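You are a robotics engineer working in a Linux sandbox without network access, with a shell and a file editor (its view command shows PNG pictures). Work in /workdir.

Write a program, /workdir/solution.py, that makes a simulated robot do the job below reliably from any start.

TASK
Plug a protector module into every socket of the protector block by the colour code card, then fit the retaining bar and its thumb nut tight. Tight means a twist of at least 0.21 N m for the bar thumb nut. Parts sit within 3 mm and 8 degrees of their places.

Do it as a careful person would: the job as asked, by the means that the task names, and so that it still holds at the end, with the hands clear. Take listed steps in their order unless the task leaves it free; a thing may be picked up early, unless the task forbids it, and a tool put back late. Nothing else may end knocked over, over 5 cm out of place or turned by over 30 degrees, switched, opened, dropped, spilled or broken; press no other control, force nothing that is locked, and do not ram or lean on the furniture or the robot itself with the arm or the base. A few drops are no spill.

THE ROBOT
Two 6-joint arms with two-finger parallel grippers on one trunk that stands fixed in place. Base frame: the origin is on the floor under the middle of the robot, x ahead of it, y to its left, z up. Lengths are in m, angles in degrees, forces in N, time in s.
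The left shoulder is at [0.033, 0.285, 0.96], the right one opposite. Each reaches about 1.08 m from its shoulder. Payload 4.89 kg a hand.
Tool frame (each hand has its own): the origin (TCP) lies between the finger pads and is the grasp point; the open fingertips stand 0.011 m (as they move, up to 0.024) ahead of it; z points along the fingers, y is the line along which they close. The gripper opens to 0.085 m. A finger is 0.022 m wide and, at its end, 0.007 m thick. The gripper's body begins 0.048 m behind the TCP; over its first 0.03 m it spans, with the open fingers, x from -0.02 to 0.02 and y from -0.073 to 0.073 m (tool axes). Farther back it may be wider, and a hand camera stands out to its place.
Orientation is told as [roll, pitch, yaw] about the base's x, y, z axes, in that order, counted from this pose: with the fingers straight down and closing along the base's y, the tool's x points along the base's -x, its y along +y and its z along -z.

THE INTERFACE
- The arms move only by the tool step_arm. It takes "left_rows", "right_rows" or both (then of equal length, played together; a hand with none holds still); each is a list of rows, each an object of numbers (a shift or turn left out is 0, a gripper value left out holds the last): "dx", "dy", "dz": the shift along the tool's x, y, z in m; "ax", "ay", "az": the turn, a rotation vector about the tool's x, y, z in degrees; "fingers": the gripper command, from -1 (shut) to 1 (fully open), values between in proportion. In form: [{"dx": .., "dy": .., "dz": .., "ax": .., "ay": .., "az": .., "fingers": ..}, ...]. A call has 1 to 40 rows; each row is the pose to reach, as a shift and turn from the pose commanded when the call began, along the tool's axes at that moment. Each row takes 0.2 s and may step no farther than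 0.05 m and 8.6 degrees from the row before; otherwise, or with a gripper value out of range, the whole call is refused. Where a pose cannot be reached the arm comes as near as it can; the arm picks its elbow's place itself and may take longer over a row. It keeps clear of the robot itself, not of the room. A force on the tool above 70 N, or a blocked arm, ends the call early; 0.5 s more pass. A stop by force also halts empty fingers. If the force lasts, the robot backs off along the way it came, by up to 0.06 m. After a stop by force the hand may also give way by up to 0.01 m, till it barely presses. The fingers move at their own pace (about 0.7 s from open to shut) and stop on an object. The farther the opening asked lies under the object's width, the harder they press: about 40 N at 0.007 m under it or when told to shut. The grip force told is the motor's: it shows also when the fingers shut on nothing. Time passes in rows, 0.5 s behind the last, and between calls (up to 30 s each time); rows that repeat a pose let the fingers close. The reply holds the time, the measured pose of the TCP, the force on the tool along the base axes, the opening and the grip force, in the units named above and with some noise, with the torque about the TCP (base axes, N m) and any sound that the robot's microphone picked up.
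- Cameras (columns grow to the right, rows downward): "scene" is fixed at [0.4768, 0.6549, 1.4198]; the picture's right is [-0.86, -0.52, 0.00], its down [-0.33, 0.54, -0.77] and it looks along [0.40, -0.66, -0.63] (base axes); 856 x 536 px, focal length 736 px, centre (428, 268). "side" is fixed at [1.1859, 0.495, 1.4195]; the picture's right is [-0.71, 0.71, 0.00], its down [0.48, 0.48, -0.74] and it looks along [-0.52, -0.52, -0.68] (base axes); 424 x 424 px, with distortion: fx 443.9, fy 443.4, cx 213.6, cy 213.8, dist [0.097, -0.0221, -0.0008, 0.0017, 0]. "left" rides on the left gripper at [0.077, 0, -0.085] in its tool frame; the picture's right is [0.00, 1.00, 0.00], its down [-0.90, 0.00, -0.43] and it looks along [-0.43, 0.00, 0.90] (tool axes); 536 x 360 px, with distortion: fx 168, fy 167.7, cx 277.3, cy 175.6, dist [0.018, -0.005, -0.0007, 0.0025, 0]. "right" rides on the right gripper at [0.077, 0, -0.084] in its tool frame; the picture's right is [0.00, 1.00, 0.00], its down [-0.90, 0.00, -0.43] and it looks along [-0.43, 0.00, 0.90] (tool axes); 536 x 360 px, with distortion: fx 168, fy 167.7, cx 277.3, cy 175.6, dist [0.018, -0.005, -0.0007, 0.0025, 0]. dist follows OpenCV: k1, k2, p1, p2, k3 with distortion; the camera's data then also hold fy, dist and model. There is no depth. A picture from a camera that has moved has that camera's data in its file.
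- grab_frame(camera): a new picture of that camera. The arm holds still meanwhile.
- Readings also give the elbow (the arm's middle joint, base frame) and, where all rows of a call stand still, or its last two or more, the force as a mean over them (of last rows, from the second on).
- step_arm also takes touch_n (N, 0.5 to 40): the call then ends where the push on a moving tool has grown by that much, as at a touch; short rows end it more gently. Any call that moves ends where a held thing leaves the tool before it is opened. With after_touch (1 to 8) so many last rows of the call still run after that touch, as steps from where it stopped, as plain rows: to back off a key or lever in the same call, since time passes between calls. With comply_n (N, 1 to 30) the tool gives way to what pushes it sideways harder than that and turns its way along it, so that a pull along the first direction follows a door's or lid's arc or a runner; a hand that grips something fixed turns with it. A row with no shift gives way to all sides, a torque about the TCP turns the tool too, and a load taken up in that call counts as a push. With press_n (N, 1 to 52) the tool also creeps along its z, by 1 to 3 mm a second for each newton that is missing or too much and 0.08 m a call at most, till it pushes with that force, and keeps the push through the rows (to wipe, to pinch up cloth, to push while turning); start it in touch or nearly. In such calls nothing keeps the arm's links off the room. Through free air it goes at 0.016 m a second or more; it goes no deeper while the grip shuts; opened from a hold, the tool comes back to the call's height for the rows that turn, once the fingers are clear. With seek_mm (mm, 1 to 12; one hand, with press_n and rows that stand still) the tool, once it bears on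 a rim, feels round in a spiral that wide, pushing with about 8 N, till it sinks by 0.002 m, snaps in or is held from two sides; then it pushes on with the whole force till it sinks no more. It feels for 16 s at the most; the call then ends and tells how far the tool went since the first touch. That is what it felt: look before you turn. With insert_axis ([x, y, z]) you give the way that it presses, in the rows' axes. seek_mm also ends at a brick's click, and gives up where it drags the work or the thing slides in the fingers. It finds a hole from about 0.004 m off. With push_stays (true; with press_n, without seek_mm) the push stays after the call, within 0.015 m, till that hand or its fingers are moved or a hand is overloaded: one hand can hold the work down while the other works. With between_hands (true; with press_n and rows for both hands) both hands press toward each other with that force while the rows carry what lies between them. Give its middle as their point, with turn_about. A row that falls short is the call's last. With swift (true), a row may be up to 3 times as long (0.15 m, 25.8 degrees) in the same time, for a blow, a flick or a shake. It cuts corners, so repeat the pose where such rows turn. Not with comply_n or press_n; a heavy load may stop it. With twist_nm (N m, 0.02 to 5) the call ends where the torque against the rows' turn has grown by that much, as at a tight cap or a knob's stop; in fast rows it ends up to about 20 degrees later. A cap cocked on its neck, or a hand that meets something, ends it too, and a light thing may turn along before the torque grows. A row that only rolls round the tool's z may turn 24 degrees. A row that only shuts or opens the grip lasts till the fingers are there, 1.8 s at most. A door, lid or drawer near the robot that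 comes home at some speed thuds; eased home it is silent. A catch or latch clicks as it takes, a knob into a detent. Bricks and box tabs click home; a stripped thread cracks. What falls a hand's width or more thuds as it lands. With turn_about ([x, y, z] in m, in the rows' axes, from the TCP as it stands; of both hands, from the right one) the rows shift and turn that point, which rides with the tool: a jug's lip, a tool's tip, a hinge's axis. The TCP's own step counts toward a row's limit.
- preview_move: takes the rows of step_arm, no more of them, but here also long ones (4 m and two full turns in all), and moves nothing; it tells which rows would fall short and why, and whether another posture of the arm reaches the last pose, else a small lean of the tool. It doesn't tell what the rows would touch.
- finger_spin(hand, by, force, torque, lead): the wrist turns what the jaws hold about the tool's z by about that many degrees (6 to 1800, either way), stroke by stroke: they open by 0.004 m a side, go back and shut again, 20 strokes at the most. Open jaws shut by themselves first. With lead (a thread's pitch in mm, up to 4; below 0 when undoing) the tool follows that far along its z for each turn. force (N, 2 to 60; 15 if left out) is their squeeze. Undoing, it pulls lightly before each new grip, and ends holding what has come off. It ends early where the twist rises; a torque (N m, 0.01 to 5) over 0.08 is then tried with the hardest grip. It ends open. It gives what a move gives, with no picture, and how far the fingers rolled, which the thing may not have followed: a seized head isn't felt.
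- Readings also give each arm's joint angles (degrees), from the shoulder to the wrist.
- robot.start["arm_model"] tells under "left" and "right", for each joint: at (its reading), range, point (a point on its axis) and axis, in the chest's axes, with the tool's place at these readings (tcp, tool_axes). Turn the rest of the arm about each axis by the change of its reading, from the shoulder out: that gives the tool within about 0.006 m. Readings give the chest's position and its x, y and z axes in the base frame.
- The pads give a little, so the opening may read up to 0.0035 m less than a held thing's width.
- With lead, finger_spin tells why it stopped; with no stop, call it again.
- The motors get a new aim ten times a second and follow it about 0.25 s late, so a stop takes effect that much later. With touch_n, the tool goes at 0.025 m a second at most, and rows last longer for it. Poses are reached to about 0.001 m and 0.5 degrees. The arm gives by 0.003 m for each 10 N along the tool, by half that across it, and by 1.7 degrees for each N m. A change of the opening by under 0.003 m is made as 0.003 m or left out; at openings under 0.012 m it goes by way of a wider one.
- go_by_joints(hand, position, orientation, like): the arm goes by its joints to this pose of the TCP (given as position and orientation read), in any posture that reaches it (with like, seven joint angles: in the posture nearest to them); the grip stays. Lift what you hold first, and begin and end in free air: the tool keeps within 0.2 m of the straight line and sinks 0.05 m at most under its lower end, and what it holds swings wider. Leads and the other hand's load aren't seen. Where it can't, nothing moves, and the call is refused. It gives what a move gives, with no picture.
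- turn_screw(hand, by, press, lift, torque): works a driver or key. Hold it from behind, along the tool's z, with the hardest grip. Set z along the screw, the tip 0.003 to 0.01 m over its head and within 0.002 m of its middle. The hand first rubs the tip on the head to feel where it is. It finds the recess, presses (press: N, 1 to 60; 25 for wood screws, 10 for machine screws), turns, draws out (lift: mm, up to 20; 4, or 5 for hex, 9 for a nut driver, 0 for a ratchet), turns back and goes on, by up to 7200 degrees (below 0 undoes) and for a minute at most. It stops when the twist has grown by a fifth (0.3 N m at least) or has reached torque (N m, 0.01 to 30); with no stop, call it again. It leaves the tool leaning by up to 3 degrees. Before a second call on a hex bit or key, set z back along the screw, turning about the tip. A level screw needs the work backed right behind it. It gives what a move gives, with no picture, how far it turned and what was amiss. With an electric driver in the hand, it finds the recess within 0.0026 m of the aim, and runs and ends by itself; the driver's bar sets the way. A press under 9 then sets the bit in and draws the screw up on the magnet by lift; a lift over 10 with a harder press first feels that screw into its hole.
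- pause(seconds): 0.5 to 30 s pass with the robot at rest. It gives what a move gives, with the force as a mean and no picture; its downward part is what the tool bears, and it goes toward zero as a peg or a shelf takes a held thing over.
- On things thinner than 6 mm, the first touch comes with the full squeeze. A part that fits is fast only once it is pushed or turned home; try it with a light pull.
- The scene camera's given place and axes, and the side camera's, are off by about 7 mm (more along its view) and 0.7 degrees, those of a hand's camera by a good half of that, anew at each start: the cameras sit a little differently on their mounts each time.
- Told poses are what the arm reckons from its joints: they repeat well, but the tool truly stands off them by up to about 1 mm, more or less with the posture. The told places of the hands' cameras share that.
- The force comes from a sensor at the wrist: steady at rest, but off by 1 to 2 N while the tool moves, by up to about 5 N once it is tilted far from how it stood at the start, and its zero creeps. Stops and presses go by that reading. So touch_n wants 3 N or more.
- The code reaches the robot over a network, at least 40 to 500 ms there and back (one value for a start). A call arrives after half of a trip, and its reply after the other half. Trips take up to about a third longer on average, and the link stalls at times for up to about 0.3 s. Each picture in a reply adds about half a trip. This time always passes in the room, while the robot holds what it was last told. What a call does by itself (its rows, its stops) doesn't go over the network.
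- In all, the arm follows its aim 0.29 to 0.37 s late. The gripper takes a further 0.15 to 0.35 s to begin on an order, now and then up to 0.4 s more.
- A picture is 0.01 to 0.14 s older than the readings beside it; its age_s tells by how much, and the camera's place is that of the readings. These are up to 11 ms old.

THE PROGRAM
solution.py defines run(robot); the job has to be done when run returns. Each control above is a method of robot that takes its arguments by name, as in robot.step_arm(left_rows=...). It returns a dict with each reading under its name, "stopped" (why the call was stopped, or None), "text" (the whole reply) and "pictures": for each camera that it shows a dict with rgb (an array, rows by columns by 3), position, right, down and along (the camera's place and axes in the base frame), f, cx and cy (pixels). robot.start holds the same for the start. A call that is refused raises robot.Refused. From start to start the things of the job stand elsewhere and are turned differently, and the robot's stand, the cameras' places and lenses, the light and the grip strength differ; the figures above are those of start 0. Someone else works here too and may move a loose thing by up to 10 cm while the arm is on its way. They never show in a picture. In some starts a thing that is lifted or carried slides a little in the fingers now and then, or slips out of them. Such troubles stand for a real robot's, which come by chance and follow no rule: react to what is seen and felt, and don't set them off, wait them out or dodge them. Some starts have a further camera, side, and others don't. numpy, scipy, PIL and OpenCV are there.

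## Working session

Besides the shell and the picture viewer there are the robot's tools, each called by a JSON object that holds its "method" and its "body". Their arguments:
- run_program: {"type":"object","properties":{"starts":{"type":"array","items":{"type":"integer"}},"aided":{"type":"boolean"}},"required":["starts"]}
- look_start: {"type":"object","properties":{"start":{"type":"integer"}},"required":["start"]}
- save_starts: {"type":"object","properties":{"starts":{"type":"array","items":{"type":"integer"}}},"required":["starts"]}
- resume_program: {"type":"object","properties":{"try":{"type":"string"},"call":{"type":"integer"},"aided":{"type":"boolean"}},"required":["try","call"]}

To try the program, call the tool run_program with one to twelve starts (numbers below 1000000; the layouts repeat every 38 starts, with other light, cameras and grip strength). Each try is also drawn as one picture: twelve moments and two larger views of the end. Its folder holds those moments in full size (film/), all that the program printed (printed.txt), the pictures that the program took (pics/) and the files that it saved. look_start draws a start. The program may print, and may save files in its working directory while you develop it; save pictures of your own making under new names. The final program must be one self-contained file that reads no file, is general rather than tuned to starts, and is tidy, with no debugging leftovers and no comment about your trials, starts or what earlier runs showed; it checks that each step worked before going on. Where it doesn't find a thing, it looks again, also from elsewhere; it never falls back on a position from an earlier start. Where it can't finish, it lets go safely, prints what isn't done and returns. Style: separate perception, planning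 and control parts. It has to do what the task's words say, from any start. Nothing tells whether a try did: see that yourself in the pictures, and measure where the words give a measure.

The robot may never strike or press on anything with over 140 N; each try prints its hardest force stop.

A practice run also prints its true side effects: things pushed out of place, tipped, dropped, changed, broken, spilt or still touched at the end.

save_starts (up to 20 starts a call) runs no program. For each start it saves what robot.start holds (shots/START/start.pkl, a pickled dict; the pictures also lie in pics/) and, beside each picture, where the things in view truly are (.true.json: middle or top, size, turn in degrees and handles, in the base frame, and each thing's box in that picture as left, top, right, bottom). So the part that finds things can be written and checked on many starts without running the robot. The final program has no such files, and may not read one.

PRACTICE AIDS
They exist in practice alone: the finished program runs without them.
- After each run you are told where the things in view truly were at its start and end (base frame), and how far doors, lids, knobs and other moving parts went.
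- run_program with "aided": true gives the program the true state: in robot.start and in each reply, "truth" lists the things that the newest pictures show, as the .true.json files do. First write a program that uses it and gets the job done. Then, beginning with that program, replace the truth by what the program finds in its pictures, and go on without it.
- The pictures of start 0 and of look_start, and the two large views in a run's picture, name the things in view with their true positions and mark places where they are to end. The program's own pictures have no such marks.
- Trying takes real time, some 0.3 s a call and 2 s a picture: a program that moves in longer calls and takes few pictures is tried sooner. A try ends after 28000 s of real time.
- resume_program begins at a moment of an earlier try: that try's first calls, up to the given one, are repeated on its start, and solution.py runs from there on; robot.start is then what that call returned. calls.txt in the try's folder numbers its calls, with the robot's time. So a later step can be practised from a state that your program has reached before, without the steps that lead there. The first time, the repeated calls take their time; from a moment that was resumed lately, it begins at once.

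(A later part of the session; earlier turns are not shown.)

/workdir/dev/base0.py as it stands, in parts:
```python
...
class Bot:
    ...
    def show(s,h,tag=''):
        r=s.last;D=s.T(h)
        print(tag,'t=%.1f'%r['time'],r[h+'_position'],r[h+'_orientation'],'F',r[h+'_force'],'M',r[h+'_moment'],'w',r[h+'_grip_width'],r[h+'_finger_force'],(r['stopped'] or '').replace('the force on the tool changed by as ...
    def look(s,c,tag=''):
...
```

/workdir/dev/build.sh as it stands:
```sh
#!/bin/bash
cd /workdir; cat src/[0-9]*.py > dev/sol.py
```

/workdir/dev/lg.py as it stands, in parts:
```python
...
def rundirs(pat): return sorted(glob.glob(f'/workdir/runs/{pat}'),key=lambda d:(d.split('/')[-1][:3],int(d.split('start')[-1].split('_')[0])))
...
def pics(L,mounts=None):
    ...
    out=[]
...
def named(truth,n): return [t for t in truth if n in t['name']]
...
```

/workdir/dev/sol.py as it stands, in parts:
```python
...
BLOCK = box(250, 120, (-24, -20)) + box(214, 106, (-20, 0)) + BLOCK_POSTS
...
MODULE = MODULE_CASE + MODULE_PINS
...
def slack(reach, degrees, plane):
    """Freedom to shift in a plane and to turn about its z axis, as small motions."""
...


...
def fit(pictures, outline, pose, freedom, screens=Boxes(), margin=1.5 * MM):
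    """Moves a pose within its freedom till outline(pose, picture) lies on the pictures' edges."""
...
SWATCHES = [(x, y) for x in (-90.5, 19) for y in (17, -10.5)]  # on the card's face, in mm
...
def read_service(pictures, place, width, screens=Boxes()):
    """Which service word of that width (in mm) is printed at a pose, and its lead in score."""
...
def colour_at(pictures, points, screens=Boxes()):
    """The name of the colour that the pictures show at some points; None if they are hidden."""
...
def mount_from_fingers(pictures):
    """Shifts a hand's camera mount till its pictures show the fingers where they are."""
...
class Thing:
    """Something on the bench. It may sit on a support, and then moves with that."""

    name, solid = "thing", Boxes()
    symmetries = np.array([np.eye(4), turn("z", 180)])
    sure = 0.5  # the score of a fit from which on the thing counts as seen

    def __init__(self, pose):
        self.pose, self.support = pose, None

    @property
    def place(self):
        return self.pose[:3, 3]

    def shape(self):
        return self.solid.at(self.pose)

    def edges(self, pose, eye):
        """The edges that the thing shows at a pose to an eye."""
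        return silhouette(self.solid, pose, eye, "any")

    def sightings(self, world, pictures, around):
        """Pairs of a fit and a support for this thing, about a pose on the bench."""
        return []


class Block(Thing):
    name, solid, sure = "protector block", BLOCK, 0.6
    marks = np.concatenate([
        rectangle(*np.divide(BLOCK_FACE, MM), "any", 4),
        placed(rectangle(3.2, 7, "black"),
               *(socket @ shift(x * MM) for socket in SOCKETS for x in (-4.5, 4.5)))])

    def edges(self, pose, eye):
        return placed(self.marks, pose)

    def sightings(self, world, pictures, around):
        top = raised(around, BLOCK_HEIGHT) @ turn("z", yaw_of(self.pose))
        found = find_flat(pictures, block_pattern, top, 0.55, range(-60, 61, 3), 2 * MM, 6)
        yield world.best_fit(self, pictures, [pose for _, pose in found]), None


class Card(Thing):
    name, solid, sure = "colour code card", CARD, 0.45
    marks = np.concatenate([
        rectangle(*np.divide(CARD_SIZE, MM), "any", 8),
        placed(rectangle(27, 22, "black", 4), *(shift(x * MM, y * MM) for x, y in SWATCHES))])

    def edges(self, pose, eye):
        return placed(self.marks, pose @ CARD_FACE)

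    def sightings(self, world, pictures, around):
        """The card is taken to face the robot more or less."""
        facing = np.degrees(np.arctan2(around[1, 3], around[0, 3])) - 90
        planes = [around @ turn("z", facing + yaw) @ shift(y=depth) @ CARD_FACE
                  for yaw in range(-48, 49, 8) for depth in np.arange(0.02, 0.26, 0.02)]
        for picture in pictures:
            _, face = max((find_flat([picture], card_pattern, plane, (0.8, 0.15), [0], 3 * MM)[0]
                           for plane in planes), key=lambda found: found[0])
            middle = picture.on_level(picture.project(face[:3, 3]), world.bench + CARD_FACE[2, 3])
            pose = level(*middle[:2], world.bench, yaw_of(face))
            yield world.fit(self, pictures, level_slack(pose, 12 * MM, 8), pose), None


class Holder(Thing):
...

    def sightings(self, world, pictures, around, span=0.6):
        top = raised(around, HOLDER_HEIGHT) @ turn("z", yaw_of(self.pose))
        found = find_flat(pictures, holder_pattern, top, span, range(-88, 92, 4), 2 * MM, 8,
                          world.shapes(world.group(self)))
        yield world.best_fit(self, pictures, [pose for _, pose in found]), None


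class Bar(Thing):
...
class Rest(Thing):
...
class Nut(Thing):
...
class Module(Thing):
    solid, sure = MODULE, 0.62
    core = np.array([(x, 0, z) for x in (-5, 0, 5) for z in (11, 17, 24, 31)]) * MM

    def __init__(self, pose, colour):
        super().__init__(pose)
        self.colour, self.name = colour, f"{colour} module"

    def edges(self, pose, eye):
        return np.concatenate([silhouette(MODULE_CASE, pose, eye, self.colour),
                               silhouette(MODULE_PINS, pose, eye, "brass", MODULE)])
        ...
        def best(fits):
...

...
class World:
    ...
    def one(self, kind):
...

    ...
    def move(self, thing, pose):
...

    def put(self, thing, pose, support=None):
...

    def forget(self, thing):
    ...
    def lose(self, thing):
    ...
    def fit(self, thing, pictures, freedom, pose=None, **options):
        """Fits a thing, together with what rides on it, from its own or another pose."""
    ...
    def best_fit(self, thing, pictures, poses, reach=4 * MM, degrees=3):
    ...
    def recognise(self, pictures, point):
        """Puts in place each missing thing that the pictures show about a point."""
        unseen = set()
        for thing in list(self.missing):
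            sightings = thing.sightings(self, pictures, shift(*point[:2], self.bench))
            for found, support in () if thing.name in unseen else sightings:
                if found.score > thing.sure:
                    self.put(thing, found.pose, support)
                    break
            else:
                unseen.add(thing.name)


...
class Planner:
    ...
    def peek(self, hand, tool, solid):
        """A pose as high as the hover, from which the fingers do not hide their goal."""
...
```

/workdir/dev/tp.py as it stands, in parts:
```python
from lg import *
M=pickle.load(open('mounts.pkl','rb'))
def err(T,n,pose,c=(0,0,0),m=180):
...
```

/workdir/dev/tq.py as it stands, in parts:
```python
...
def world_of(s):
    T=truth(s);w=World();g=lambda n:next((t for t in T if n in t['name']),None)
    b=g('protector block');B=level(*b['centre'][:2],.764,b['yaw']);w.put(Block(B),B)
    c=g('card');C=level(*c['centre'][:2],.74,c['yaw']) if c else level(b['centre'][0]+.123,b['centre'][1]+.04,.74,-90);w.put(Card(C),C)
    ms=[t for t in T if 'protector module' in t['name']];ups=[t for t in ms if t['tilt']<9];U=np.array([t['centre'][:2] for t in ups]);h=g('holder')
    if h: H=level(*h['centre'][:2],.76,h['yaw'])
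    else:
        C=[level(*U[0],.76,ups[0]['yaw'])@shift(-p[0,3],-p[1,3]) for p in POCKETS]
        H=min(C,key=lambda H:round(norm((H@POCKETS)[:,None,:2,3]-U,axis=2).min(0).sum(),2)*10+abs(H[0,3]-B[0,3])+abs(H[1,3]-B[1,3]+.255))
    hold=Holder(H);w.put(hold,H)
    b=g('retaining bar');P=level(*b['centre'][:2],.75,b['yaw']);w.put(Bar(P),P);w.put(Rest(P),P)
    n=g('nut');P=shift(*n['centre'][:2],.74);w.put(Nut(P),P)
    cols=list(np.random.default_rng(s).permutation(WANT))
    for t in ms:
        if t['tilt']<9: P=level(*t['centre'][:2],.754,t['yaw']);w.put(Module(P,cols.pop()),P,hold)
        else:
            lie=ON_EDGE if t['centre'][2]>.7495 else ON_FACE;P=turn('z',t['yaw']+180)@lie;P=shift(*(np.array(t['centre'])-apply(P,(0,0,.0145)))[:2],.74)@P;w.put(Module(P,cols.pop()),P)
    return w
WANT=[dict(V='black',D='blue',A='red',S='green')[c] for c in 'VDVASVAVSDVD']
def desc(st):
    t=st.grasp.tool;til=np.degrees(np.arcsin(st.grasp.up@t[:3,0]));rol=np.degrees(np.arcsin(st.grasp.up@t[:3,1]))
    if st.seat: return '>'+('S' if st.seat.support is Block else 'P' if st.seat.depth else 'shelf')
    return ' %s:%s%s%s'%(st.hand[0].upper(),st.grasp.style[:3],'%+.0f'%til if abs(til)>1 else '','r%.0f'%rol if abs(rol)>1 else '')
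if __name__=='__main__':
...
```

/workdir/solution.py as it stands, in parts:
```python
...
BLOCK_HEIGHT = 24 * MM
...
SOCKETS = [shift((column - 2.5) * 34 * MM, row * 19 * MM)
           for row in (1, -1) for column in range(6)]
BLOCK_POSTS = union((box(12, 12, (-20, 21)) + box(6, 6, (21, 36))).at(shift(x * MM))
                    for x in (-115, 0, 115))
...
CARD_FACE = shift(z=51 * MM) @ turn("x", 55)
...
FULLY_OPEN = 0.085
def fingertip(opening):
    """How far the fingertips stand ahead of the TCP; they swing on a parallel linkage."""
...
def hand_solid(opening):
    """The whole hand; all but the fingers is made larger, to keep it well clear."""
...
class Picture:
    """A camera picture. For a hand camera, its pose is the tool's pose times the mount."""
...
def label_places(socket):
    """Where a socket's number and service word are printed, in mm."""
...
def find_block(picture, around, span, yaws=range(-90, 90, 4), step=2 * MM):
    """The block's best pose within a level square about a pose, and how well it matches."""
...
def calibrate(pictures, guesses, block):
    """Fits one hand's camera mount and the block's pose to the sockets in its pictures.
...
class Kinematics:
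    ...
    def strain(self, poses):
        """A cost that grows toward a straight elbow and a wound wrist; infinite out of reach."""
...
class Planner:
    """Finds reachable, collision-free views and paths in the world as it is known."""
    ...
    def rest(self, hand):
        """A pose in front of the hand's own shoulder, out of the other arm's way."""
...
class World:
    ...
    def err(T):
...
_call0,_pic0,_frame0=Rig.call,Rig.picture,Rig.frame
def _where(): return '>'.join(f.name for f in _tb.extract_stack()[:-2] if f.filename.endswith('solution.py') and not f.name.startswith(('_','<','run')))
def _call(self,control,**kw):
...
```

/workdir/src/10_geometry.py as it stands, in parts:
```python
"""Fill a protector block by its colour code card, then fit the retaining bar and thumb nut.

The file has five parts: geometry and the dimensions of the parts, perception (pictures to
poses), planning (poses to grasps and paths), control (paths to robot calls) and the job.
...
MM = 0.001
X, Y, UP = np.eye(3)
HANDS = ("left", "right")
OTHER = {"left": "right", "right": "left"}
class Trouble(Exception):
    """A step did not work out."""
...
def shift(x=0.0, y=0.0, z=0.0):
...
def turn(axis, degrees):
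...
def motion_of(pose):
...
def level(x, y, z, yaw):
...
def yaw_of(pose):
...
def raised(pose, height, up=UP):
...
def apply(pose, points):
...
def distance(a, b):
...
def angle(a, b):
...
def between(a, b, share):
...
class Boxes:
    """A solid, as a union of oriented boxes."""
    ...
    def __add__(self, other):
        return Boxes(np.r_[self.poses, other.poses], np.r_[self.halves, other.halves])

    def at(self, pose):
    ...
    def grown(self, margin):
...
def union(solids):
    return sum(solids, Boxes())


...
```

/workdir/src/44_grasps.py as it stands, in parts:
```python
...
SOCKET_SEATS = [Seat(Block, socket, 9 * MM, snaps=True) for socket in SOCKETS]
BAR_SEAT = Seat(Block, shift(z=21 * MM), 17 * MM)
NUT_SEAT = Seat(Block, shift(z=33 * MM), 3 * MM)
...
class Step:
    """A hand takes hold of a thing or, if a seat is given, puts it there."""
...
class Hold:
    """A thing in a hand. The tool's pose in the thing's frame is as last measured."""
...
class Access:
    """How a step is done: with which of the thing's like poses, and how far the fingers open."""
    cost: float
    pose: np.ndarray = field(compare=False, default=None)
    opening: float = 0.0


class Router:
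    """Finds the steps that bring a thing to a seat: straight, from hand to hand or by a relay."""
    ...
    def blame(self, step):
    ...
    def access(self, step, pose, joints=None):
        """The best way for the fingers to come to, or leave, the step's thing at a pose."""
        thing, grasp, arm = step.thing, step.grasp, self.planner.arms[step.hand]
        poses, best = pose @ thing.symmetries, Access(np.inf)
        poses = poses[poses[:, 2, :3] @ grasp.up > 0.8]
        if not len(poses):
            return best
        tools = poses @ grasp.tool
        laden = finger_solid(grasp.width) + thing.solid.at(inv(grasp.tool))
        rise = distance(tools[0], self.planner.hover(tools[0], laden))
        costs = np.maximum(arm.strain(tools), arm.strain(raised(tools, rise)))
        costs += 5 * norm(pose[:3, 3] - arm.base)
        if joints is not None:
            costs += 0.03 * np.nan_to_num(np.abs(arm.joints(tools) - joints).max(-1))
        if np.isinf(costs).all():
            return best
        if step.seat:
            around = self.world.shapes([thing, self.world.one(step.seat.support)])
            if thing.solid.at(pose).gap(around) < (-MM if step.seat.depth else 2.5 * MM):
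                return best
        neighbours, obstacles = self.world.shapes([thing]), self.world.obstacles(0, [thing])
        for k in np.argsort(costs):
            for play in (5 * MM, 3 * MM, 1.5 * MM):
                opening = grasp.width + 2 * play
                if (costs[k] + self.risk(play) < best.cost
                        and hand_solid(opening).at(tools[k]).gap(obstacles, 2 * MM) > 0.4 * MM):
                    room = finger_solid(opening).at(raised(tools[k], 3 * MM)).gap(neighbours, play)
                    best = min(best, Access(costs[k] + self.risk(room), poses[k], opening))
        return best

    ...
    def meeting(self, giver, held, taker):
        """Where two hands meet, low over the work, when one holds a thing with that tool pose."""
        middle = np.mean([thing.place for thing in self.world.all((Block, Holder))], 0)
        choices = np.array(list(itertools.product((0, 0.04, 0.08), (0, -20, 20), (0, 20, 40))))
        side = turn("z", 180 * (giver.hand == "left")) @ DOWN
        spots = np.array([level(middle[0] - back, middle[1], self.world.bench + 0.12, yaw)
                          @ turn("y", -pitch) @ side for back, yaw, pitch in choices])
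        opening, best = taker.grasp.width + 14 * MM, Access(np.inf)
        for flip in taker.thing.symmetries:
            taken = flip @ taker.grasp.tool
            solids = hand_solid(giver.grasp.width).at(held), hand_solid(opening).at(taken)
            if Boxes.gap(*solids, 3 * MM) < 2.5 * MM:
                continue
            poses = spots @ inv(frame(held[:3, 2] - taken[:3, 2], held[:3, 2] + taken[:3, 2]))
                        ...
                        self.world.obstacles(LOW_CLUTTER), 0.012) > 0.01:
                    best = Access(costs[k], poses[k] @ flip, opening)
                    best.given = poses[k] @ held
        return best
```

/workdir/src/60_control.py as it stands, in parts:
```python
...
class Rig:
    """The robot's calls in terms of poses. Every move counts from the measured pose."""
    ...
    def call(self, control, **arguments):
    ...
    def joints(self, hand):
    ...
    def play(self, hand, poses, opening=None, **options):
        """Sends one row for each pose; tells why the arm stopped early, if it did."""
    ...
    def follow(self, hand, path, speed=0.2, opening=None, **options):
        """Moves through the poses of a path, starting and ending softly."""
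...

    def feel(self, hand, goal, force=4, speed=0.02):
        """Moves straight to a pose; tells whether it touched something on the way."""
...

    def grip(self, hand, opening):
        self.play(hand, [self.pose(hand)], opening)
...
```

```bash
cd /workdir; python3 - <<'EOF'
p='src/10_geometry.py';s=open(p).read()
s=s.replace('''        return Boxes(np.r_[self.poses, other.poses], np.r_[self.halves, other.halves])''','''        return union([self, other])''')
s=s.replace('''    return sum(solids, Boxes())''','''    solids = [Boxes(), *solids]
    return Boxes(np.concatenate([solid.poses for solid in solids]),
                 np.concatenate([solid.halves for solid in solids]))''')
open(p,'w').write(s)
p='src/44_grasps.py';s=open(p).read()
s=s.replace('''        costs = np.maximum(arm.strain(tools), arm.strain(raised(tools, rise)))
        costs += 5 * norm(pose[:3, 3] - arm.base)
''','''        costs = arm.strain([tools, raised(tools, rise)]).max(0) + 5 * norm(pose[:3, 3] - arm.base)
''')
s=s.replace('''                    best = Access(costs[k], poses[k] @ flip, opening)
                    best.given = poses[k] @ held
''','''                    best = Access(costs[k], poses[k] @ flip, opening, poses[k] @ held)
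''')
s=s.replace('''    opening: float = 0.0

''','''    opening: float = 0.0
    giver: np.ndarray = field(compare=False, default=None)  # the other tool, in a hand-over

''')
open(p,'w').write(s)

p='src/60_control.py';s=open(p).read()
a=s.index('    def feel(');b=s.index('    def grip(')
s=s[:a]+'''    def feel(self, hand, goal, force=4, speed=0.024):
        """Moves straight to a pose; tells whether it touched something on the way."""
        start = self.pose(hand)
        count = int(max(distance(start, goal) / (speed * self.ROW_TIME), angle(start, goal) / 4)) + 1
        poses = [between(start, goal, (k + 1) / count) for k in range(count)]
        return bool(self.play(hand, poses, touch_n=force))

    def aimed(self, hand, tool, point):
        """A pose that meets a point as the given one does, but with the hand turned as it is.

        The arm ignores very small turns, so the last stretch to a goal is a pure shift.
        """
        pose = self.pose(hand)
        return shift(*point - apply(pose @ inv(tool), point)) @ pose

'''+s[b:]
open(p,'w').write(s)
EOF
cat > src/62_mover.py <<'EOF'
class Mover:
    """Takes the hands through free air, with what they hold."""

    def __init__(self, rig, planner):
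        self.rig, self.planner, self.world = rig, planner, planner.world

    def hold(self, hand):
        hold = self.world.hold
        return hold if hold and hold.step.hand == hand else None

    def load(self, hand):
        hold = self.hold(hand)
        return hold.step.thing.solid.at(inv(hold.tool)) if hold else Boxes()

    def solid(self, hand, opening=None):
        return hand_solid(round(opening or self.rig.opening(hand), 3)) + self.load(hand)

    def travel(self, hand, goal, opening=None, alone=True):
        """Goes to a pose by a clear way. Unless they are to meet, the other hand makes room."""
        other = OTHER[hand]
        if alone:
            self.park(other)
        path = self.planner.path(hand, self.rig.pose(hand), goal, self.solid(hand, opening),
                                 self.solid(other).at(self.rig.pose(other)))
        self.glide(hand, path, opening=opening)

    def glide(self, hand, path, speed=0.22, opening=None):
        stopped = self.rig.follow(hand, path, speed, opening)
        self.check_hold()
        if stopped or distance(self.rig.pose(hand), path[-1]) > 8 * MM:
            raise Trouble(f"the {hand} hand did not get through ({stopped or 'it fell short'})")

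    def park(self, hand):
        if distance(self.rig.pose(hand), self.planner.rest(hand)) > 0.02:
            self.travel(hand, self.planner.rest(hand), alone=False)

    def check_hold(self):
        """Keeps track of the held thing, and notices if the fingers have shut on nothing."""
        hold = self.world.hold
        if hold:
            thing, hand = hold.step.thing, hold.step.hand
            thing.pose = self.rig.pose(hand) @ inv(hold.tool)
            if self.rig.opening(hand) < hold.width - 3 * MM:
                self.world.hold = None
                self.world.lose(thing)
                raise Trouble(f"the {thing.name} slipped out of the {hand} hand")


class Lookout:
    """Moves the hand cameras about to find things and to keep the world up to date."""

    def __init__(self, mover):
        self.mover, self.rig, self.planner, self.world = mover, mover.rig, mover.planner, mover.world

    def picture(self, hand):
        picture = self.rig.picture(hand)
        picture.load = self.mover.load(hand).grown(2 * MM).at(picture.tool)
        return picture

    def view(self, point, hands=HANDS, opening=FULLY_OPEN, **how):
        """A picture of a point by the best placed hand; a hand that holds something stays on it."""
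        if self.world.hold:
            hands, opening = [self.world.hold.step.hand], None
        views = []
        for hand in hands:
            cost, pose = self.planner.view(hand, self.rig.joints(hand),
                                           self.mover.solid(hand, opening), point, **how)
            if pose is not None:
                views.append((cost + 50 * distance(pose, self.rig.pose(hand)), hand, pose))
        if not views:
            return None
        _, hand, pose = min(views)
        self.mover.travel(hand, pose, opening)
        return self.picture(hand)

    def sight_block(self, hand, guesses):
        """Looks at guessed poses of the block, then all over the bench, till it is in mid view."""
        height = self.world.bench + BLOCK_HEIGHT
        for guess in [*guesses, *(shift(x, y, height) for x in (0.8, 0.6) for y in (0.2, -0.1))]:
            for _ in range(3):
                picture = self.view(guess[:3, 3], [hand], yaw=0)
                if picture is None:
                    break
                score, pose = find_block(picture, shift(*guess[:3, 3]), 0.6)
                if score < 0.4:
                    break
                if distance(pose, guess) < 0.04:
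                    return pose, picture
                guess = pose
        raise Trouble("the protector block was not found")

    def study_block(self, hand, guesses):
        """Measures the block and the hand's camera mount from several sides."""
        told, outward = self.rig.mounts[hand], self.planner.arms[hand].mirror
        for _ in range(4):
            pose, first = self.sight_block(hand, guesses)
            views = [self.view(pose[:3, 3], [hand], opening, side=outward * side, yaw=outward[1] * yaw)
                     for opening, side, yaw in ((0.04, (0, -0.2, 1), 95), (0.025, (-0.7, 0, 1), 0),
                                                (FULLY_OPEN, (0, 0.4, 1), -95))]
            pictures = [first] + [picture for picture in views if picture]
            self.rig.mounts[hand] = told
            mount_from_fingers(pictures)
            pose, sound = calibrate(pictures, told, pose)
            if len(sound) >= 3 and pictures[-1] in sound:
                return pose, sound
            guesses = [pose]
        raise Trouble("the protector block could not be measured")

    def search(self):
        """Looks in widening rings about each missing thing; gives up on those it cannot find."""
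        world, absent = self.world, []
        while world.missing:
            thing, pictures = world.missing[0], []
            middle = np.r_[thing.place[:2], world.bench + 0.02]
            for radius, count in ((0.08, 4), (0.19, 6), (0.32, 8)):
                for bearing in np.arange(count) * 360 / count:
                    if thing not in world.missing:
                        break
                    point = middle + radius * turn("z", bearing)[:3, 1]
                    picture = self.view(point, reach=0.21)
                    pictures += [picture] if picture else []
                    if picture and len(pictures) >= 4:
                        focus = middle if len(pictures) == 4 else point
                        pictures.sort(key=lambda picture: norm(picture.eye - focus))
                        world.recognise(pictures[:4], focus)
            if thing in world.missing:
                world.forget(thing)
                absent.append(thing)
        return absent

    def confirm(self, thing, picture):
        """Measures a thing afresh from close by, and notices if it has gone from its place."""
        world = self.world
        for part, reach, degrees in ((thing.support, 5 * MM, 3), (thing, 4 * MM, 6)):
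            if part is not None:
                found = world.best_fit(part, [picture], [part.pose], reach, degrees * (not isinstance(part, Nut)))
                note("confirm", part, found)
                if found.score < part.sure - 0.1:
                    world.lose(part)
                    raise Trouble(f"the {part.name} is not where it was")
                world.move(part, found.pose)

    def confirm_hold(self, picture):
        """Measures how the held thing sits between the pads, where it may have slid."""
        hold, bare = self.world.hold, copy.copy(picture)
        bare.load, thing = Boxes(), hold.step.thing
        pads = picture.tool @ shift(z=fingertip(hold.width) - 8 * MM) @ turn("x", 90)
        thing.pose = picture.tool @ inv(hold.tool)
        found = self.world.fit(thing, [bare], slack(5 * MM, 8, pads), margin=0.7 * MM)
        note("held", thing, found)


EOF
cat > src/64_hands.py <<'EOF'
class Hands:
    """Picks things up, hands them over, puts them in their seats and turns the nut."""

    PUSH = 28  # newtons, to snap a module home
    TIGHT = 0.3  # newton metres, to be safely over what the nut needs

    def __init__(self, lookout, router):
        self.lookout, self.router, self.mover = lookout, router, lookout.mover
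        self.rig, self.planner, self.world = lookout.rig, lookout.planner, lookout.world

    def perform(self, step):
        if step.seat:
            self.place(step)
        elif self.world.hold:
            self.hand_over(step)
        else:
            self.pick(step)

    def arrive(self, step):
        """Brings a hand over the step's goal, as that is seen from there."""
        hand, hold = step.hand, self.world.hold
        target = self.world.one(step.seat.support) if step.seat else step.thing
        for looked in (False, True):
            pose = step.seat.pose(self.world) if step.seat else target.pose
            access = self.router.access(step, pose, self.rig.joints(hand))
            if access.pose is None:
                raise Trouble(f"the {hand} hand has no room at the {target.name}")
            tool, opening = access.pose @ (hold or step.grasp).tool, None if hold else access.opening
            solid = self.mover.solid(hand, opening)
            if not looked:
                self.mover.travel(hand, self.planner.peek(hand, tool, solid), opening)
                picture = self.lookout.picture(hand)
                self.lookout.confirm(target, picture)
                if hold:
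                    self.lookout.confirm_hold(picture)
        hover, now = self.planner.hover(tool, solid), self.rig.pose(hand)
        if distance(now, hover) > 3 * MM or angle(now, hover) > 3:
            self.mover.travel(hand, hover)
        if not hold and abs(self.rig.opening(hand) - opening) > 2.5 * MM:
            self.rig.grip(hand, opening)
        return access

    def close_in(self, step, pose):
        """Feels its way from the hover to a grasp on a thing at that pose."""
        hand, grasp, rig = step.hand, step.grasp, self.rig
        tool, up = pose @ grasp.tool, pose[:3, :3] @ grasp.up
        tips = apply(tool, (0, 0, fingertip(grasp.width)))
        if not rig.feel(hand, raised(tool, 6 * MM, up)):
            if grasp.lands and rig.opening(hand) > grasp.width + 8 * MM:
                rig.grip(hand, grasp.width + 5.5 * MM)
            rig.feel(hand, raised(rig.aimed(hand, tool, tips), -4 * MM * grasp.lands, up), 3.5, 0.012)
        short = (rig.pose(hand) - tool)[:3, 3] @ up
        note("closed in", step.thing, round(short / MM, 1))
        if short > (6 if self.world.hold else 3) * MM:
            raise Trouble(f"the {hand} fingers met something on their way to the {step.thing.name}")
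        return raised(pose, short * grasp.lands, up)

    def take(self, step, pose):
        """Shuts the fingers on a thing at that pose; gives the hold if they have it."""
        grasp = step.grasp
        tool = inv(pose) @ self.rig.pose(step.hand)
        width = self.rig.grip(step.hand, grasp.width - grasp.squeeze)
        note("took", step.thing, round((width - grasp.width) / MM, 1))
        if abs(width - grasp.width) > 3 * MM:
            return None
        return Hold(step, grasp.tool @ shift(*(inv(grasp.tool) @ tool)[:3, 3] * (1, 0, 1)), width)

    def pick(self, step):
        access = self.arrive(step)
        self.world.hold = self.take(step, self.close_in(step, access.pose))
        if not self.world.hold:
            self.rig.grip(step.hand, access.opening)
            self.world.lose(step.thing)
            raise Trouble(f"the {step.hand} hand missed the {step.thing.name}")
        self.world.forget(step.thing)
        self.withdraw(step.hand)

    def withdraw(self, hand, way=UP):
        self.mover.glide(hand, [raised(self.rig.pose(hand), 0.045, way)], speed=0.07)

    def hand_over(self, step):
        given, giver = self.world.hold, OTHER[step.hand]
        meeting = self.router.meeting(given.step, given.tool, step)
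        if meeting.pose is None:
            raise Trouble("the hands have no room to meet")
        self.mover.travel(giver, meeting.giver)
        self.lookout.confirm_hold(self.lookout.picture(giver))
        pose = self.rig.pose(giver) @ inv(meeting.giver) @ meeting.pose
        ready = pose @ raised(step.grasp.tool, 0.045, step.grasp.up)
        try:
            self.mover.travel(step.hand, ready, meeting.opening, alone=False)
            self.lookout.picture(step.hand)
            taken = self.take(step, self.close_in(step, pose))
            if not taken:
                raise Trouble(f"the {step.hand} hand missed the {step.thing.name}")
        except Trouble:
            self.rig.grip(step.hand, meeting.opening)
            self.withdraw(step.hand, pose[:3, :3] @ step.grasp.up)
            raise
        self.world.hold = taken
        self.rig.grip(giver, given.width + 12 * MM)
        self.withdraw(giver, (meeting.giver @ inv(given.tool))[:3, :3] @ given.step.grasp.up)

    def place(self, step):
        hand, seat, thing, rig = step.hand, step.seat, step.thing, self.rig
        access = self.arrive(step)
        tool = access.pose @ self.world.hold.tool
        rig.sounds = ""

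        def home():
            self.mover.check_hold()
            note("sunk", thing, round((rig.pose(hand) - tool)[2, 3] / MM, 1), rig.sounds.strip())
            return "snap" in rig.sounds or (rig.pose(hand) - tool)[2, 3] < 2.5 * MM

        if rig.feel(hand, raised(tool, seat.depth + 6 * MM)) and seat.depth:
            raise Trouble(f"the {thing.name} met something on its way down")
        goal = rig.aimed(hand, tool, access.pose[:3, 3])
        self.press(hand, goal, seat)
        if not home() and seat.depth:
            rig.play(hand, [rig.pose(hand)] * 3, press_n=12, seek_mm=4,
                     insert_axis=list(map(float, -rig.pose(hand)[2, :3])))
            self.press(hand, raised(rig.pose(hand), (goal - rig.pose(hand))[2, 3]), seat)
            if not home():
                raise Trouble(f"the {thing.name} did not go in")
        self.world.hold = None
        self.world.put(thing, access.pose, self.world.one(seat.support))
        rig.grip(hand, access.opening)
        self.withdraw(hand)

    def press(self, hand, goal, seat):
        """Pushes down to a goal, aiming past it by as much as the arm gives."""
        give = goal[:3, :3] @ ((0.5, 0.5, 1) * goal[2, :3])
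        force, past = (self.PUSH, 11 * MM) if seat.snaps else (4, 5 * MM)
        self.rig.feel(hand, raised(goal, -past, give), force, 0.015)

    def tighten(self, step):
        """Runs the nut down its stud till the twist is reached."""
        access = self.arrive(step)
        self.close_in(step, access.pose)
        for _ in range(6):
            stopped = self.rig.call("finger_spin", hand=step.hand, by=900, lead=1.0,
                                    torque=self.TIGHT)
            note("spun", step.thing, stopped, self.rig.reading.get("fingers rolled"), self.rig.pose(step.hand)[2, 3])
            if stopped:
                break
        self.withdraw(step.hand)
        if "torque" not in (stopped or ""):
            raise Trouble("the thumb nut did not come tight")


# ======================================================================================
# The job
# ======================================================================================

class Job:
    def __init__(self, robot):
        self.start, self.world, self.rig = robot.start, World(), Rig(robot)
        planner = Planner(robot.start, self.world, self.rig.mounts)
        self.router, self.mover = Router(planner), Mover(self.rig, planner)
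        self.lookout = Lookout(self.mover)
        self.hands = Hands(self.lookout, self.router)
        self.filled = {}  # the thing in each finished seat

    def survey(self):
        """Finds everything, and works out which colour each socket is to get."""
        world, lookout = self.world, self.lookout
        first = [Picture(data) for data in self.start["pictures"].values()]
        guesses = [find_block(picture, shift(0.75, 0, world.bench + BLOCK_HEIGHT), 1.0, step=3 * MM)
                   for picture in first]
        guesses = [pose for _, pose in sorted(guesses, key=lambda guess: -guess[0])]
        block, pictures = lookout.study_block("left", guesses)
        services = [read_service(pictures, block @ shift(*np.array(label_places(socket)[1]) * MM),
                                 29.6, BLOCK_POSTS.at(block)) for socket in SOCKETS]
        note("labels", services)
        pose, more = lookout.study_block("right", [block])
        world.bench = pose[2, 3] = (block[2, 3] + pose[2, 3]) / 2
        world.bench -= BLOCK_HEIGHT
        world.put(Block(pose), pose)
        world.missing = [Card(pose)]
        world.recognise(pictures[::2], pose[:3, 3])
        lookout.search()
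        face = world.one(Card).pose @ CARD_FACE
        code = {read_service(pictures + more, face @ shift((x + 51.5) * MM, y * MM), 65)[0]:
                colour_at(pictures + more, apply(face, np.array([[x, y, 0]]) * MM))
                for x, y in SWATCHES}
        colours = [code[service] for service, _ in services]
        around = shift(*pose[:2, 3], world.bench)
        near = next(Holder(around).sightings(world, more, around, 1.0))[0].pose
        world.missing = [Holder(near), Bar(near), Nut(near)] + [Module(near, c) for c in colours]
        self.absent = lookout.search()
        world.put(Rest(near), world.one(Bar).pose)
        note("surveyed")
        return {seat: f"{colour} module" for seat, colour in zip(SOCKET_SEATS, colours)}

    def deliver(self, wanted):
        """Brings a thing of the wanted name to each seat."""
        troubles = 0
        while wanted.keys() - self.filled.keys():
            step = None
            try:
                self.mover.check_hold()
                self.absent += self.lookout.search()
                goals = {seat: [thing for thing in self.world.things + ([self.world.hold.step.thing] if self.world.hold else [])
                                if thing.name == name and thing not in self.filled.values()]
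                         for seat, name in wanted.items() if seat not in self.filled}
                route = self.router.route(goals)
                note("route", route)
                if route is None:
                    return False
                for step in route:
                    self.hands.perform(step)
                self.filled[step.seat] = step.thing
            except Trouble as trouble:
                print(f"Trying again: {trouble}.")
                troubles += 1
                if step:
                    self.router.blame(step)
                if troubles > 6:
                    return False
        return True

    def do(self):
        self.deliver(self.survey())
        if self.world.hold is None and self.deliver({BAR_SEAT: Bar.name}) and self.deliver({NUT_SEAT: Nut.name}):
            nut = self.world.one(Nut)
            self.hands.tighten(min((Step(nut, hand, SPINNING_GRASP) for hand in HANDS), key=self.router.effort))
        for hand in HANDS:
            self.mover.park(hand)


def run(robot):
    Job(robot).do()
EOF
cat > dev/logger.py <<'EOF'

# ---- development logging ----
import sys as _sys, pickle as _pk, time as _time, traceback as _tb
np.set_printoptions(suppress=True,precision=2,linewidth=200)
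_LOG=[];_STATE={'truth':None,'n':0}
_call0,_pic0,_frame0,_init0=Rig.call,Rig.picture,Rig.frame,Job.__init__
def _where(): return '>'.join(f.name for f in _tb.extract_stack()[:-2] if f.filename.endswith('solution.py') and not f.name.startswith(('_','<','run')))
def _snap():
    w=_STATE['job'].world;d=lambda t:(type(t).__name__,getattr(t,'colour',None),t.pose.copy(),type(t.support).__name__)
    h=w.hold
    return dict(bench=w.bench,things=[d(t) for t in w.things],missing=[d(t) for t in w.missing],hold=h and (d(h.step.thing),h.step.hand,h.step.grasp.style,h.tool.copy(),h.width))
def _call(self,control,**kw):
    t=_time.time();s=_call0(self,control,**kw);r=self.reading
    if r.get('truth'):_STATE['truth']=r['truth']
    _STATE['n']+=1
    _LOG.append(dict(n=_STATE['n'],kind='call',control=control,kw={k:(v if not k.endswith('_rows') else (len(v),v[-1])) for k,v in kw.items()},where=_where(),real=_time.time()-t,read={k:v for k,v in r.items() if k not in('pictures','text')}))
    odd={k:v for k,v in r.items() if 'reach' in k or k=='heard' and v!='snap'}
    if odd or s and 'as much as was asked' not in s: print('   #%d'%_STATE['n'],_where()[-40:],s,odd)
    return s
def _frame(self,camera):
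    r=self.robot.grab_frame(camera=camera);_STATE['n']+=1
    if r.get('truth'):_STATE['truth']=r['truth']
    _STATE['data']=r['pictures'][camera];return _STATE['data']
def _pic(self,camera):
    t=_time.time();p=_pic0(self,camera);d=dict(_STATE['data']);d['rgb']=cv2.imencode('.png',d['rgb'])[1]
    _LOG.append(dict(n=_STATE['n'],kind='pic',cam=camera,data=d,tool=p.tool,opening=p.opening,mounts=dict(self.mounts),truth=_STATE['truth'],where=_where(),time=self.reading['time'],real=_time.time()-t,world=_snap()))
    return p
def _init(self,robot): _STATE['job']=self;_init0(self,robot)
Rig.call,Rig.picture,Rig.frame,Job.__init__=_call,_pic,_frame,_init
_TRUE=dict(Block=('protector block',.006),Card=('card',.05),Holder=('holder',-.01),Bar=('retaining bar',.003),Nut=('nut',.0125),Module=('protector module',.0145))
def _err(thing,pose):
    n,z=_TRUE.get(type(thing).__name__,('?',0));q=apply(pose,(0,0,z));T=[t for t in _STATE['truth'] or () if n in t['name']]
    if not T: return ''
    t=min(T,key=lambda t:norm(t['centre']-q));return 'err(%.1f %.1f %.1f %.1f° tilt %s)'%(*((q-t['centre'])*1000),(yaw_of(pose)-t['yaw']+90)%180-90,t['tilt'])
def _desc(st):
    t=st.grasp.tool;til=np.degrees(np.arcsin(st.grasp.up@t[:3,0]));rol=np.degrees(np.arcsin(st.grasp.up@t[:3,1]))
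    if st.seat: return '>'+('S%d'%(SOCKET_SEATS.index(st.seat)+1) if st.seat in SOCKET_SEATS else 'block' if st.seat.support is Block else 'P' if st.seat.depth else 'shelf')
    return ' %s:%s%s%s'%(st.hand[0].upper(),st.grasp.style,'%+.0f'%til if abs(til)>1 else '','r%.0f'%rol if abs(rol)>1 else '')
def note(what,*a):
    j=_STATE['job'];o=[]
    if what=='route': o=[a[0] and '%s %s%s'%(a[0][0].thing.name,a[0][0].thing.place.round(3),''.join(map(_desc,a[0])))]
    elif what=='labels': o=[''.join((s or '?')[0] for s,_ in a[0]),'%.2f'%min(l for _,l in a[0])]
    elif what=='surveyed': o=['bench %.4f'%j.world.bench,*['\n      %s %s'%(t.name,_err(t,t.pose)) for t in j.world.things if t.support is None],'absent',[t.name for t in j.absent]]
    else:
        for v in a: o.append(v.name if isinstance(v,Thing) else '%.2f/%d moved %s %s'%(v.score,v.count,(motion_of(inv(a[0].pose)@v.pose)*[1e3,1e3,1e3,57.3,57.3,57.3]).round(1),_err(a[0],v.pose)) if isinstance(v,Fit) else v)
        if what in('sunk','took','spun'): o.append(_err(a[0],a[0].pose))
    print('' if what=='route' else '  ','#%d t%.0f'%(_STATE['n'],j.rig.reading['time']),what,*o)
_run0=run
def run(robot):
    out=_sys.stdout;_sys.stdout=open('out.txt','w',buffering=1);t=_time.time();_STATE['truth']=robot.start.get('truth')
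    _LOG.append(dict(n=0,kind='start',start=robot.start))
    try:_run0(robot)
    except Exception: _tb.print_exc(file=_sys.stdout)
    finally:
        print('real',round(_time.time()-t),'cpu',round(_time.process_time()));_pk.dump(_LOG,open('log.pkl','wb'));_sys.stdout=out
EOF
cd dev; ./build.sh; cat > t.py <<'EOF'
from lg import *
M=pickle.load(open('mounts.pkl','rb'))
WANT=[dict(V='black',D='blue',A='red',S='green')[c] for c in 'VDVASVAVSDVD']
for d in rundirs('007*'):
    L=load(d);P=pics(L,M[d.split('/')[-1]]);T=[t for p in P[:14] for t in p.e['truth']];t0=time.time()
    b=named(T,'protector block')[-1];B=level(*b['centre'][:2],0.764,b['yaw']);w=World();w.put(Block(B),B)
    around=shift(*B[:2,3],.74);o=['card']+['%.2f'%f.score for f,_ in Card(B).sightings(w,[P[0],P[2]],around)]
    w.missing=[Card(B)];w.recognise([P[0],P[2]],B[:3,3])
    f=next(Holder(around).sightings(w,P[5:9],around,1.0))[0];near=f.pose;c=named(T,'holder')[0]['centre'];o+=['near %.2f'%f.score,(near[:2,3]-c[:2]).round(3)]
    for K in(Holder,Bar,Nut): o+=[K.name[-6:]]+['%.2f'%f.score for f,_ in K(near).sightings(w,P[10:14],shift(*c[:2],.74))]
    t0=time.time();w.missing=[Holder(near),Bar(near),Nut(near)]+[Module(near,c) for c in WANT];w.recognise(P[10:14],near[:3,3])
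    print(d[-7:],*o,[t.name for t in w.missing],'%.0fs'%(time.time()-t0),flush=True)
EOF
python3 t.py
```

```text
_start1 card 0.63 0.62 near 0.72 [ 0. -0.] holder 0.74 ng bar 0.79 0.31 0.49 mb nut 0.77 0.00 [] 9s
_start4 card 0.64 0.64 near 0.76 [-0. -0.] holder 0.77 ng bar 0.83 0.29 0.33 mb nut 0.75 0.00 [] 8s
start19 card 0.65 0.65 near 0.69 [ 0. -0.] holder 0.72 ng bar 0.77 0.38 0.45 mb nut 0.76 0.00 [] 6s
start20 card 0.63 0.62 near 0.74 [ 0. -0.] holder 0.74 ng bar 0.73 0.32 0.45 mb nut 0.77 0.00 [] 7s
start21 card 0.68 0.67 near 0.54 [0.22 0.57] holder 0.69 ng bar 0.77 0.49 0.56 mb nut 0.50 0.00 ['thumb nut', 'red module', 'red module', 'green module'] 17s
start27 card 0.68 0.68 near 0.73 [-0. -0.] holder 0.71 ng bar 0.81 0.37 0.45 mb nut 0.61 0.00 [] 5s
start30 card 0.68 0.68 near 0.68 [ 0. -0.] holder 0.76 ng bar 0.85 0.31 0.44 mb nut 0.66 0.00 [] 7s
start36 card 0.65 0.65 near 0.74 [0. 0.] holder 0.73 ng bar 0.82 0.34 0.39 mb nut 0.74 0.00 [] 5s
```

```bash
cd /workdir; python3 - <<'EOF'
p='src/25_things.py';s=open(p).read()
s=s.replace('''    sure = 0.5  #''','''    sure = 0.6  #''').replace('name, solid, sure = "protector block", BLOCK, 0.6','name, solid = "protector block", BLOCK').replace('CARD, 0.45','CARD, 0.52').replace("    solid, sure = MODULE, 0.62\n","    solid = MODULE\n")
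s=s.replace('''                if found.score > thing.sure:
''','''                whole = len(thing.edges(found.pose, pictures[0].eye))
                if found.score > thing.sure and found.count > 0.6 * whole:
''')
s=s.replace("def sightings(self, world, pictures, around, span=0.6):","def sightings(self, world, pictures, around):").replace("holder_pattern, top, span,","holder_pattern, top, 0.85,")
open(p,'w').write(s)
p='src/64_hands.py';s=open(p).read()
s=s.replace('''        around = shift(*pose[:2, 3], world.bench)
        near = next(Holder(around).sightings(world, more, around, 1.0))[0].pose
        world.missing = [Holder(near), Bar(near), Nut(near)] + [Module(near, c) for c in colours]
''','''        world.missing = [Holder(pose)]
        world.recognise(more, pose[:3, 3])
        lookout.search()
        near = world.one(Holder).pose
        world.lose(world.one(Holder))
        world.missing += [Bar(near), Nut(near)] + [Module(near, c) for c in colours]
''')
open(p,'w').write(s)
EOF
cat > dev/go.sh <<'EOF'
#!/bin/bash
cd /workdir/dev; ./build.sh; cat sol.py $1 logger.py > ../solution.py; python3 -m pyflakes sol.py 2>/dev/null | grep -v "'note'"; python3 -c "import sys;sys.path.insert(0,'..');import solution"; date
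EOF
chmod +x dev/go.sh; dev/go.sh
```

```text
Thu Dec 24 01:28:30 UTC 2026
```

{"method": "run_program", "body": {"starts": [1,9,19,20], "aided": true}}

```text
start 1: the program ran to its end; ended at 476 s after 155 calls; force stops 0; side effects: none; picture: runs/010_start1/film.png
truly, at the start (base frame, m): protector block middle [0.783, 0.055, 0.77], turned -90.0 degrees; retaining bar middle [0.919, -0.203, 0.753], turned -87.0 degrees; protector module middle [0.721, -0.102, 0.748], turned -67.0 degrees; protector module middle [0.783, -0.263, 0.768], turned -90.0 degrees; protector module middle [0.683, -0.162, 0.748], turned 145.0 degrees; protector module middle [0.783, -0.179, 0.768], turned -90.0 degrees; protector module middle [0.825, -0.221, 0.768], turned -90.0 degrees; protector module middle [0.741, -0.221, 0.768], turned -90.0 degrees; protector module middle [0.783, -0.221, 0.768], turned -90.0 degrees; protector module middle [0.685, -0.279, 0.748], turned 10.0 degrees; protector module middle [0.862, -0.269, 0.748], turned -175.0 degrees; protector module middle [0.825, -0.137, 0.768], turned -90.0 degrees; protector module middle [0.783, -0.137, 0.768], turned -90.0 degrees; protector module middle [0.865, -0.169, 0.748], turned 167.0 degrees; bar thumb nut middle [0.839, -0.348, 0.752], turned -124.0 degrees; module holder middle [0.783, -0.2, 0.75], turned -90.0 degrees
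truly, at the end (base frame, m): protector block middle [0.781, 0.055, 0.77], turned -90.0 degrees; retaining bar middle [0.781, 0.055, 0.788], turned -90.0 degrees; protector module middle [0.721, -0.102, 0.748], turned -67.0 degrees; protector module middle [0.801, 0.106, 0.779], turned -91.0 degrees; protector module middle [0.683, -0.162, 0.748], turned 145.0 degrees; protector module middle [0.783, -0.179, 0.768], turned -90.0 degrees; protector module middle [0.825, -0.221, 0.768], turned -90.0 degrees; protector module middle [0.801, 0.14, 0.779], turned -90.0 degrees; protector module middle [0.783, -0.221, 0.768], turned -90.0 degrees; protector module middle [0.685, -0.279, 0.748], turned 10.0 degrees; protector module middle [0.862, -0.269, 0.748], turned -175.0 degrees; protector module middle [0.762, -0.029, 0.779], turned -90.0 degrees; protector module middle [0.762, 0.005, 0.778], turned -91.0 degrees; protector module middle [0.865, -0.169, 0.748], turned 167.0 degrees; bar thumb nut middle [0.781, 0.055, 0.804], turned -125.0 degrees

start 9: the program ran to its end; ended at 528 s after 170 calls; force stops 1, the hardest at 70 N; side effects: none; picture: runs/010_start9/film.png
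truly, at the start (base frame, m): protector block middle [0.783, 0.205, 0.77], turned -90.0 degrees; retaining bar middle [0.903, -0.036, 0.753], turned -89.0 degrees; protector module middle [0.736, 0.001, 0.768], turned -90.0 degrees; protector module middle [0.779, -0.125, 0.768], turned -90.0 degrees; protector module middle [0.737, -0.041, 0.768], turned -90.0 degrees; protector module middle [0.779, -0.041, 0.768], turned -90.0 degrees; protector module middle [0.863, -0.091, 0.748], turned 0.0 degrees; protector module middle [0.737, -0.083, 0.768], turned -90.0 degrees; protector module middle [0.779, -0.083, 0.768], turned -90.0 degrees; protector module middle [0.737, -0.125, 0.768], turned -90.0 degrees; protector module middle [0.821, -0.125, 0.768], turned -90.0 degrees; protector module middle [0.82, 0.001, 0.768], turned -90.0 degrees; protector module middle [0.778, 0.001, 0.768], turned -90.0 degrees; protector module middle [0.821, -0.041, 0.768], turned -90.0 degrees; bar thumb nut middle [0.786, -0.2, 0.752], turned 118.0 degrees; module holder middle [0.779, -0.062, 0.75], turned -90.0 degrees
truly, at the end (base frame, m): protector block middle [0.782, 0.205, 0.77], turned -90.0 degrees; retaining bar middle [0.782, 0.205, 0.788], turned -90.0 degrees; protector module middle [0.801, 0.12, 0.779], turned -90.0 degrees; protector module middle [0.763, 0.12, 0.778], turned -90.0 degrees; protector module middle [0.737, -0.041, 0.768], turned -90.0 degrees; protector module middle [0.763, 0.29, 0.778], turned -90.0 degrees; protector module middle [0.863, -0.091, 0.748], turned 0.0 degrees; protector module middle [0.737, -0.083, 0.768], turned -90.0 degrees; protector module middle [0.779, -0.083, 0.768], turned -90.0 degrees; protector module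 middle [0.737, -0.125, 0.768], turned -90.0 degrees; protector module middle [0.821, -0.125, 0.768], turned -90.0 degrees; protector module middle [0.801, 0.256, 0.779], turned -90.0 degrees; protector module middle [0.778, 0.001, 0.768], turned -90.0 degrees; protector module middle [0.821, -0.041, 0.768], turned -90.0 degrees; bar thumb nut middle [0.782, 0.205, 0.804], turned 71.0 degrees

start 19: the program ran to its end; ended at 367 s after 141 calls; force stops 0; side effects: none; picture: runs/010_start19/film.png
truly, at the start (base frame, m): protector block middle [0.883, 0.255, 0.77], turned -90.0 degrees; retaining bar middle [1.005, -0.001, 0.753], turned -86.0 degrees; protector module middle [0.846, 0.078, 0.768], turned -97.0 degrees; protector module middle [0.872, -0.052, 0.768], turned -97.0 degrees; protector module middle [0.841, 0.037, 0.768], turned -97.0 degrees; protector module middle [0.883, 0.031, 0.768], turned -97.0 degrees; protector module middle [0.973, -0.019, 0.748], turned 0.0 degrees; protector module middle [0.836, -0.005, 0.768], turned -97.0 degrees; protector module middle [0.878, -0.01, 0.768], turned -97.0 degrees; protector module middle [0.847, -0.097, 0.748], turned 88.0 degrees; protector module middle [0.952, -0.061, 0.748], turned -14.0 degrees; protector module middle [0.93, 0.068, 0.768], turned -97.0 degrees; protector module middle [0.888, 0.073, 0.768], turned -97.0 degrees; protector module middle [0.925, 0.026, 0.768], turned -97.0 degrees; bar thumb nut middle [0.934, -0.133, 0.752], turned 48.0 degrees; module holder middle [0.88, 0.011, 0.75], turned -97.0 degrees
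truly, at the end (base frame, m): protector block middle [0.882, 0.255, 0.77], turned -90.0 degrees; retaining bar middle [1.005, -0.001, 0.753], turned -86.0 degrees; protector module middle [0.902, 0.17, 0.779], turned -90.0 degrees; protector module middle [0.872, -0.052, 0.768], turned -97.0 degrees; protector module middle [0.867, 0.273, 0.788], turned -91.0 degrees; protector module middle [0.901, 0.238, 0.779], turned -89.0 degrees; protector module middle [0.973, -0.019, 0.748], turned 0.0 degrees; protector module middle [0.836, -0.005, 0.768], turned -97.0 degrees; protector module middle [0.877, -0.01, 0.768], turned -97.0 degrees; protector module middle [0.847, -0.097, 0.748], turned 88.0 degrees; protector module middle [0.952, -0.061, 0.748], turned -14.0 degrees; protector module middle [0.929, 0.068, 0.768], turned -97.0 degrees; protector module middle [0.887, 0.073, 0.768], turned -97.0 degrees; protector module middle [0.924, 0.027, 0.768], turned -97.0 degrees; bar thumb nut middle [0.934, -0.133, 0.752], turned 48.0 degrees

start 20: the program ran to its end; ended at 385 s after 136 calls; force stops 0; side effects: prot module is still touched; picture: runs/010_start20/film.png
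truly, at the start (base frame, m): protector block middle [0.833, 0.205, 0.77], turned -90.0 degrees; retaining bar middle [0.964, -0.041, 0.753], turned -92.0 degrees; protector module middle [0.791, 0.013, 0.768], turned -90.0 degrees; protector module middle [0.833, -0.113, 0.768], turned -90.0 degrees; protector module middle [0.745, 0.009, 0.748], turned 7.0 degrees; protector module middle [0.833, -0.029, 0.768], turned -90.0 degrees; protector module middle [0.914, -0.095, 0.748], turned 158.0 degrees; protector module middle [0.791, -0.071, 0.768], turned -90.0 degrees; protector module middle [0.833, -0.071, 0.768], turned -90.0 degrees; protector module middle [0.791, -0.113, 0.768], turned -90.0 degrees; protector module middle [0.875, -0.113, 0.768], turned -90.0 degrees; protector module middle [0.894, 0.05, 0.748], turned -105.0 degrees; protector module middle [0.833, 0.013, 0.768], turned -90.0 degrees; protector module middle [0.909, -0.045, 0.748], turned -2.0 degrees; bar thumb nut middle [0.897, -0.173, 0.752], turned 22.0 degrees
truly, at the end (base frame, m): protector block middle [0.831, 0.205, 0.77], turned -90.0 degrees; retaining bar middle [0.964, -0.041, 0.753], turned -92.0 degrees; protector module middle [0.851, 0.29, 0.78], turned -90.0 degrees; protector module middle [0.833, -0.113, 0.768], turned -90.0 degrees; protector module middle [0.745, 0.009, 0.748], turned 7.0 degrees; protector module middle [0.833, -0.029, 0.768], turned -90.0 degrees; protector module middle [0.914, -0.095, 0.748], turned 158.0 degrees; protector module middle [0.791, -0.071, 0.768], turned -90.0 degrees; protector module middle [0.833, -0.071, 0.768], turned -90.0 degrees; protector module middle [0.791, -0.113, 0.768], turned -90.0 degrees; protector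 module middle [0.875, -0.113, 0.768], turned -90.0 degrees; protector module middle [0.894, 0.05, 0.748], turned -105.0 degrees; protector module middle [0.48, 0.45, 0.96], turned 0.0 degrees; protector module middle [0.909, -0.045, 0.748], turned -2.0 degrees; bar thumb nut middle [0.897, -0.173, 0.752], turned 22.0 degrees
truly, parts that move: connector cap slides from 0 (shut) to 2 (open) mm: 0 at the start, 0 to 0 on the way, 0 at the end
```

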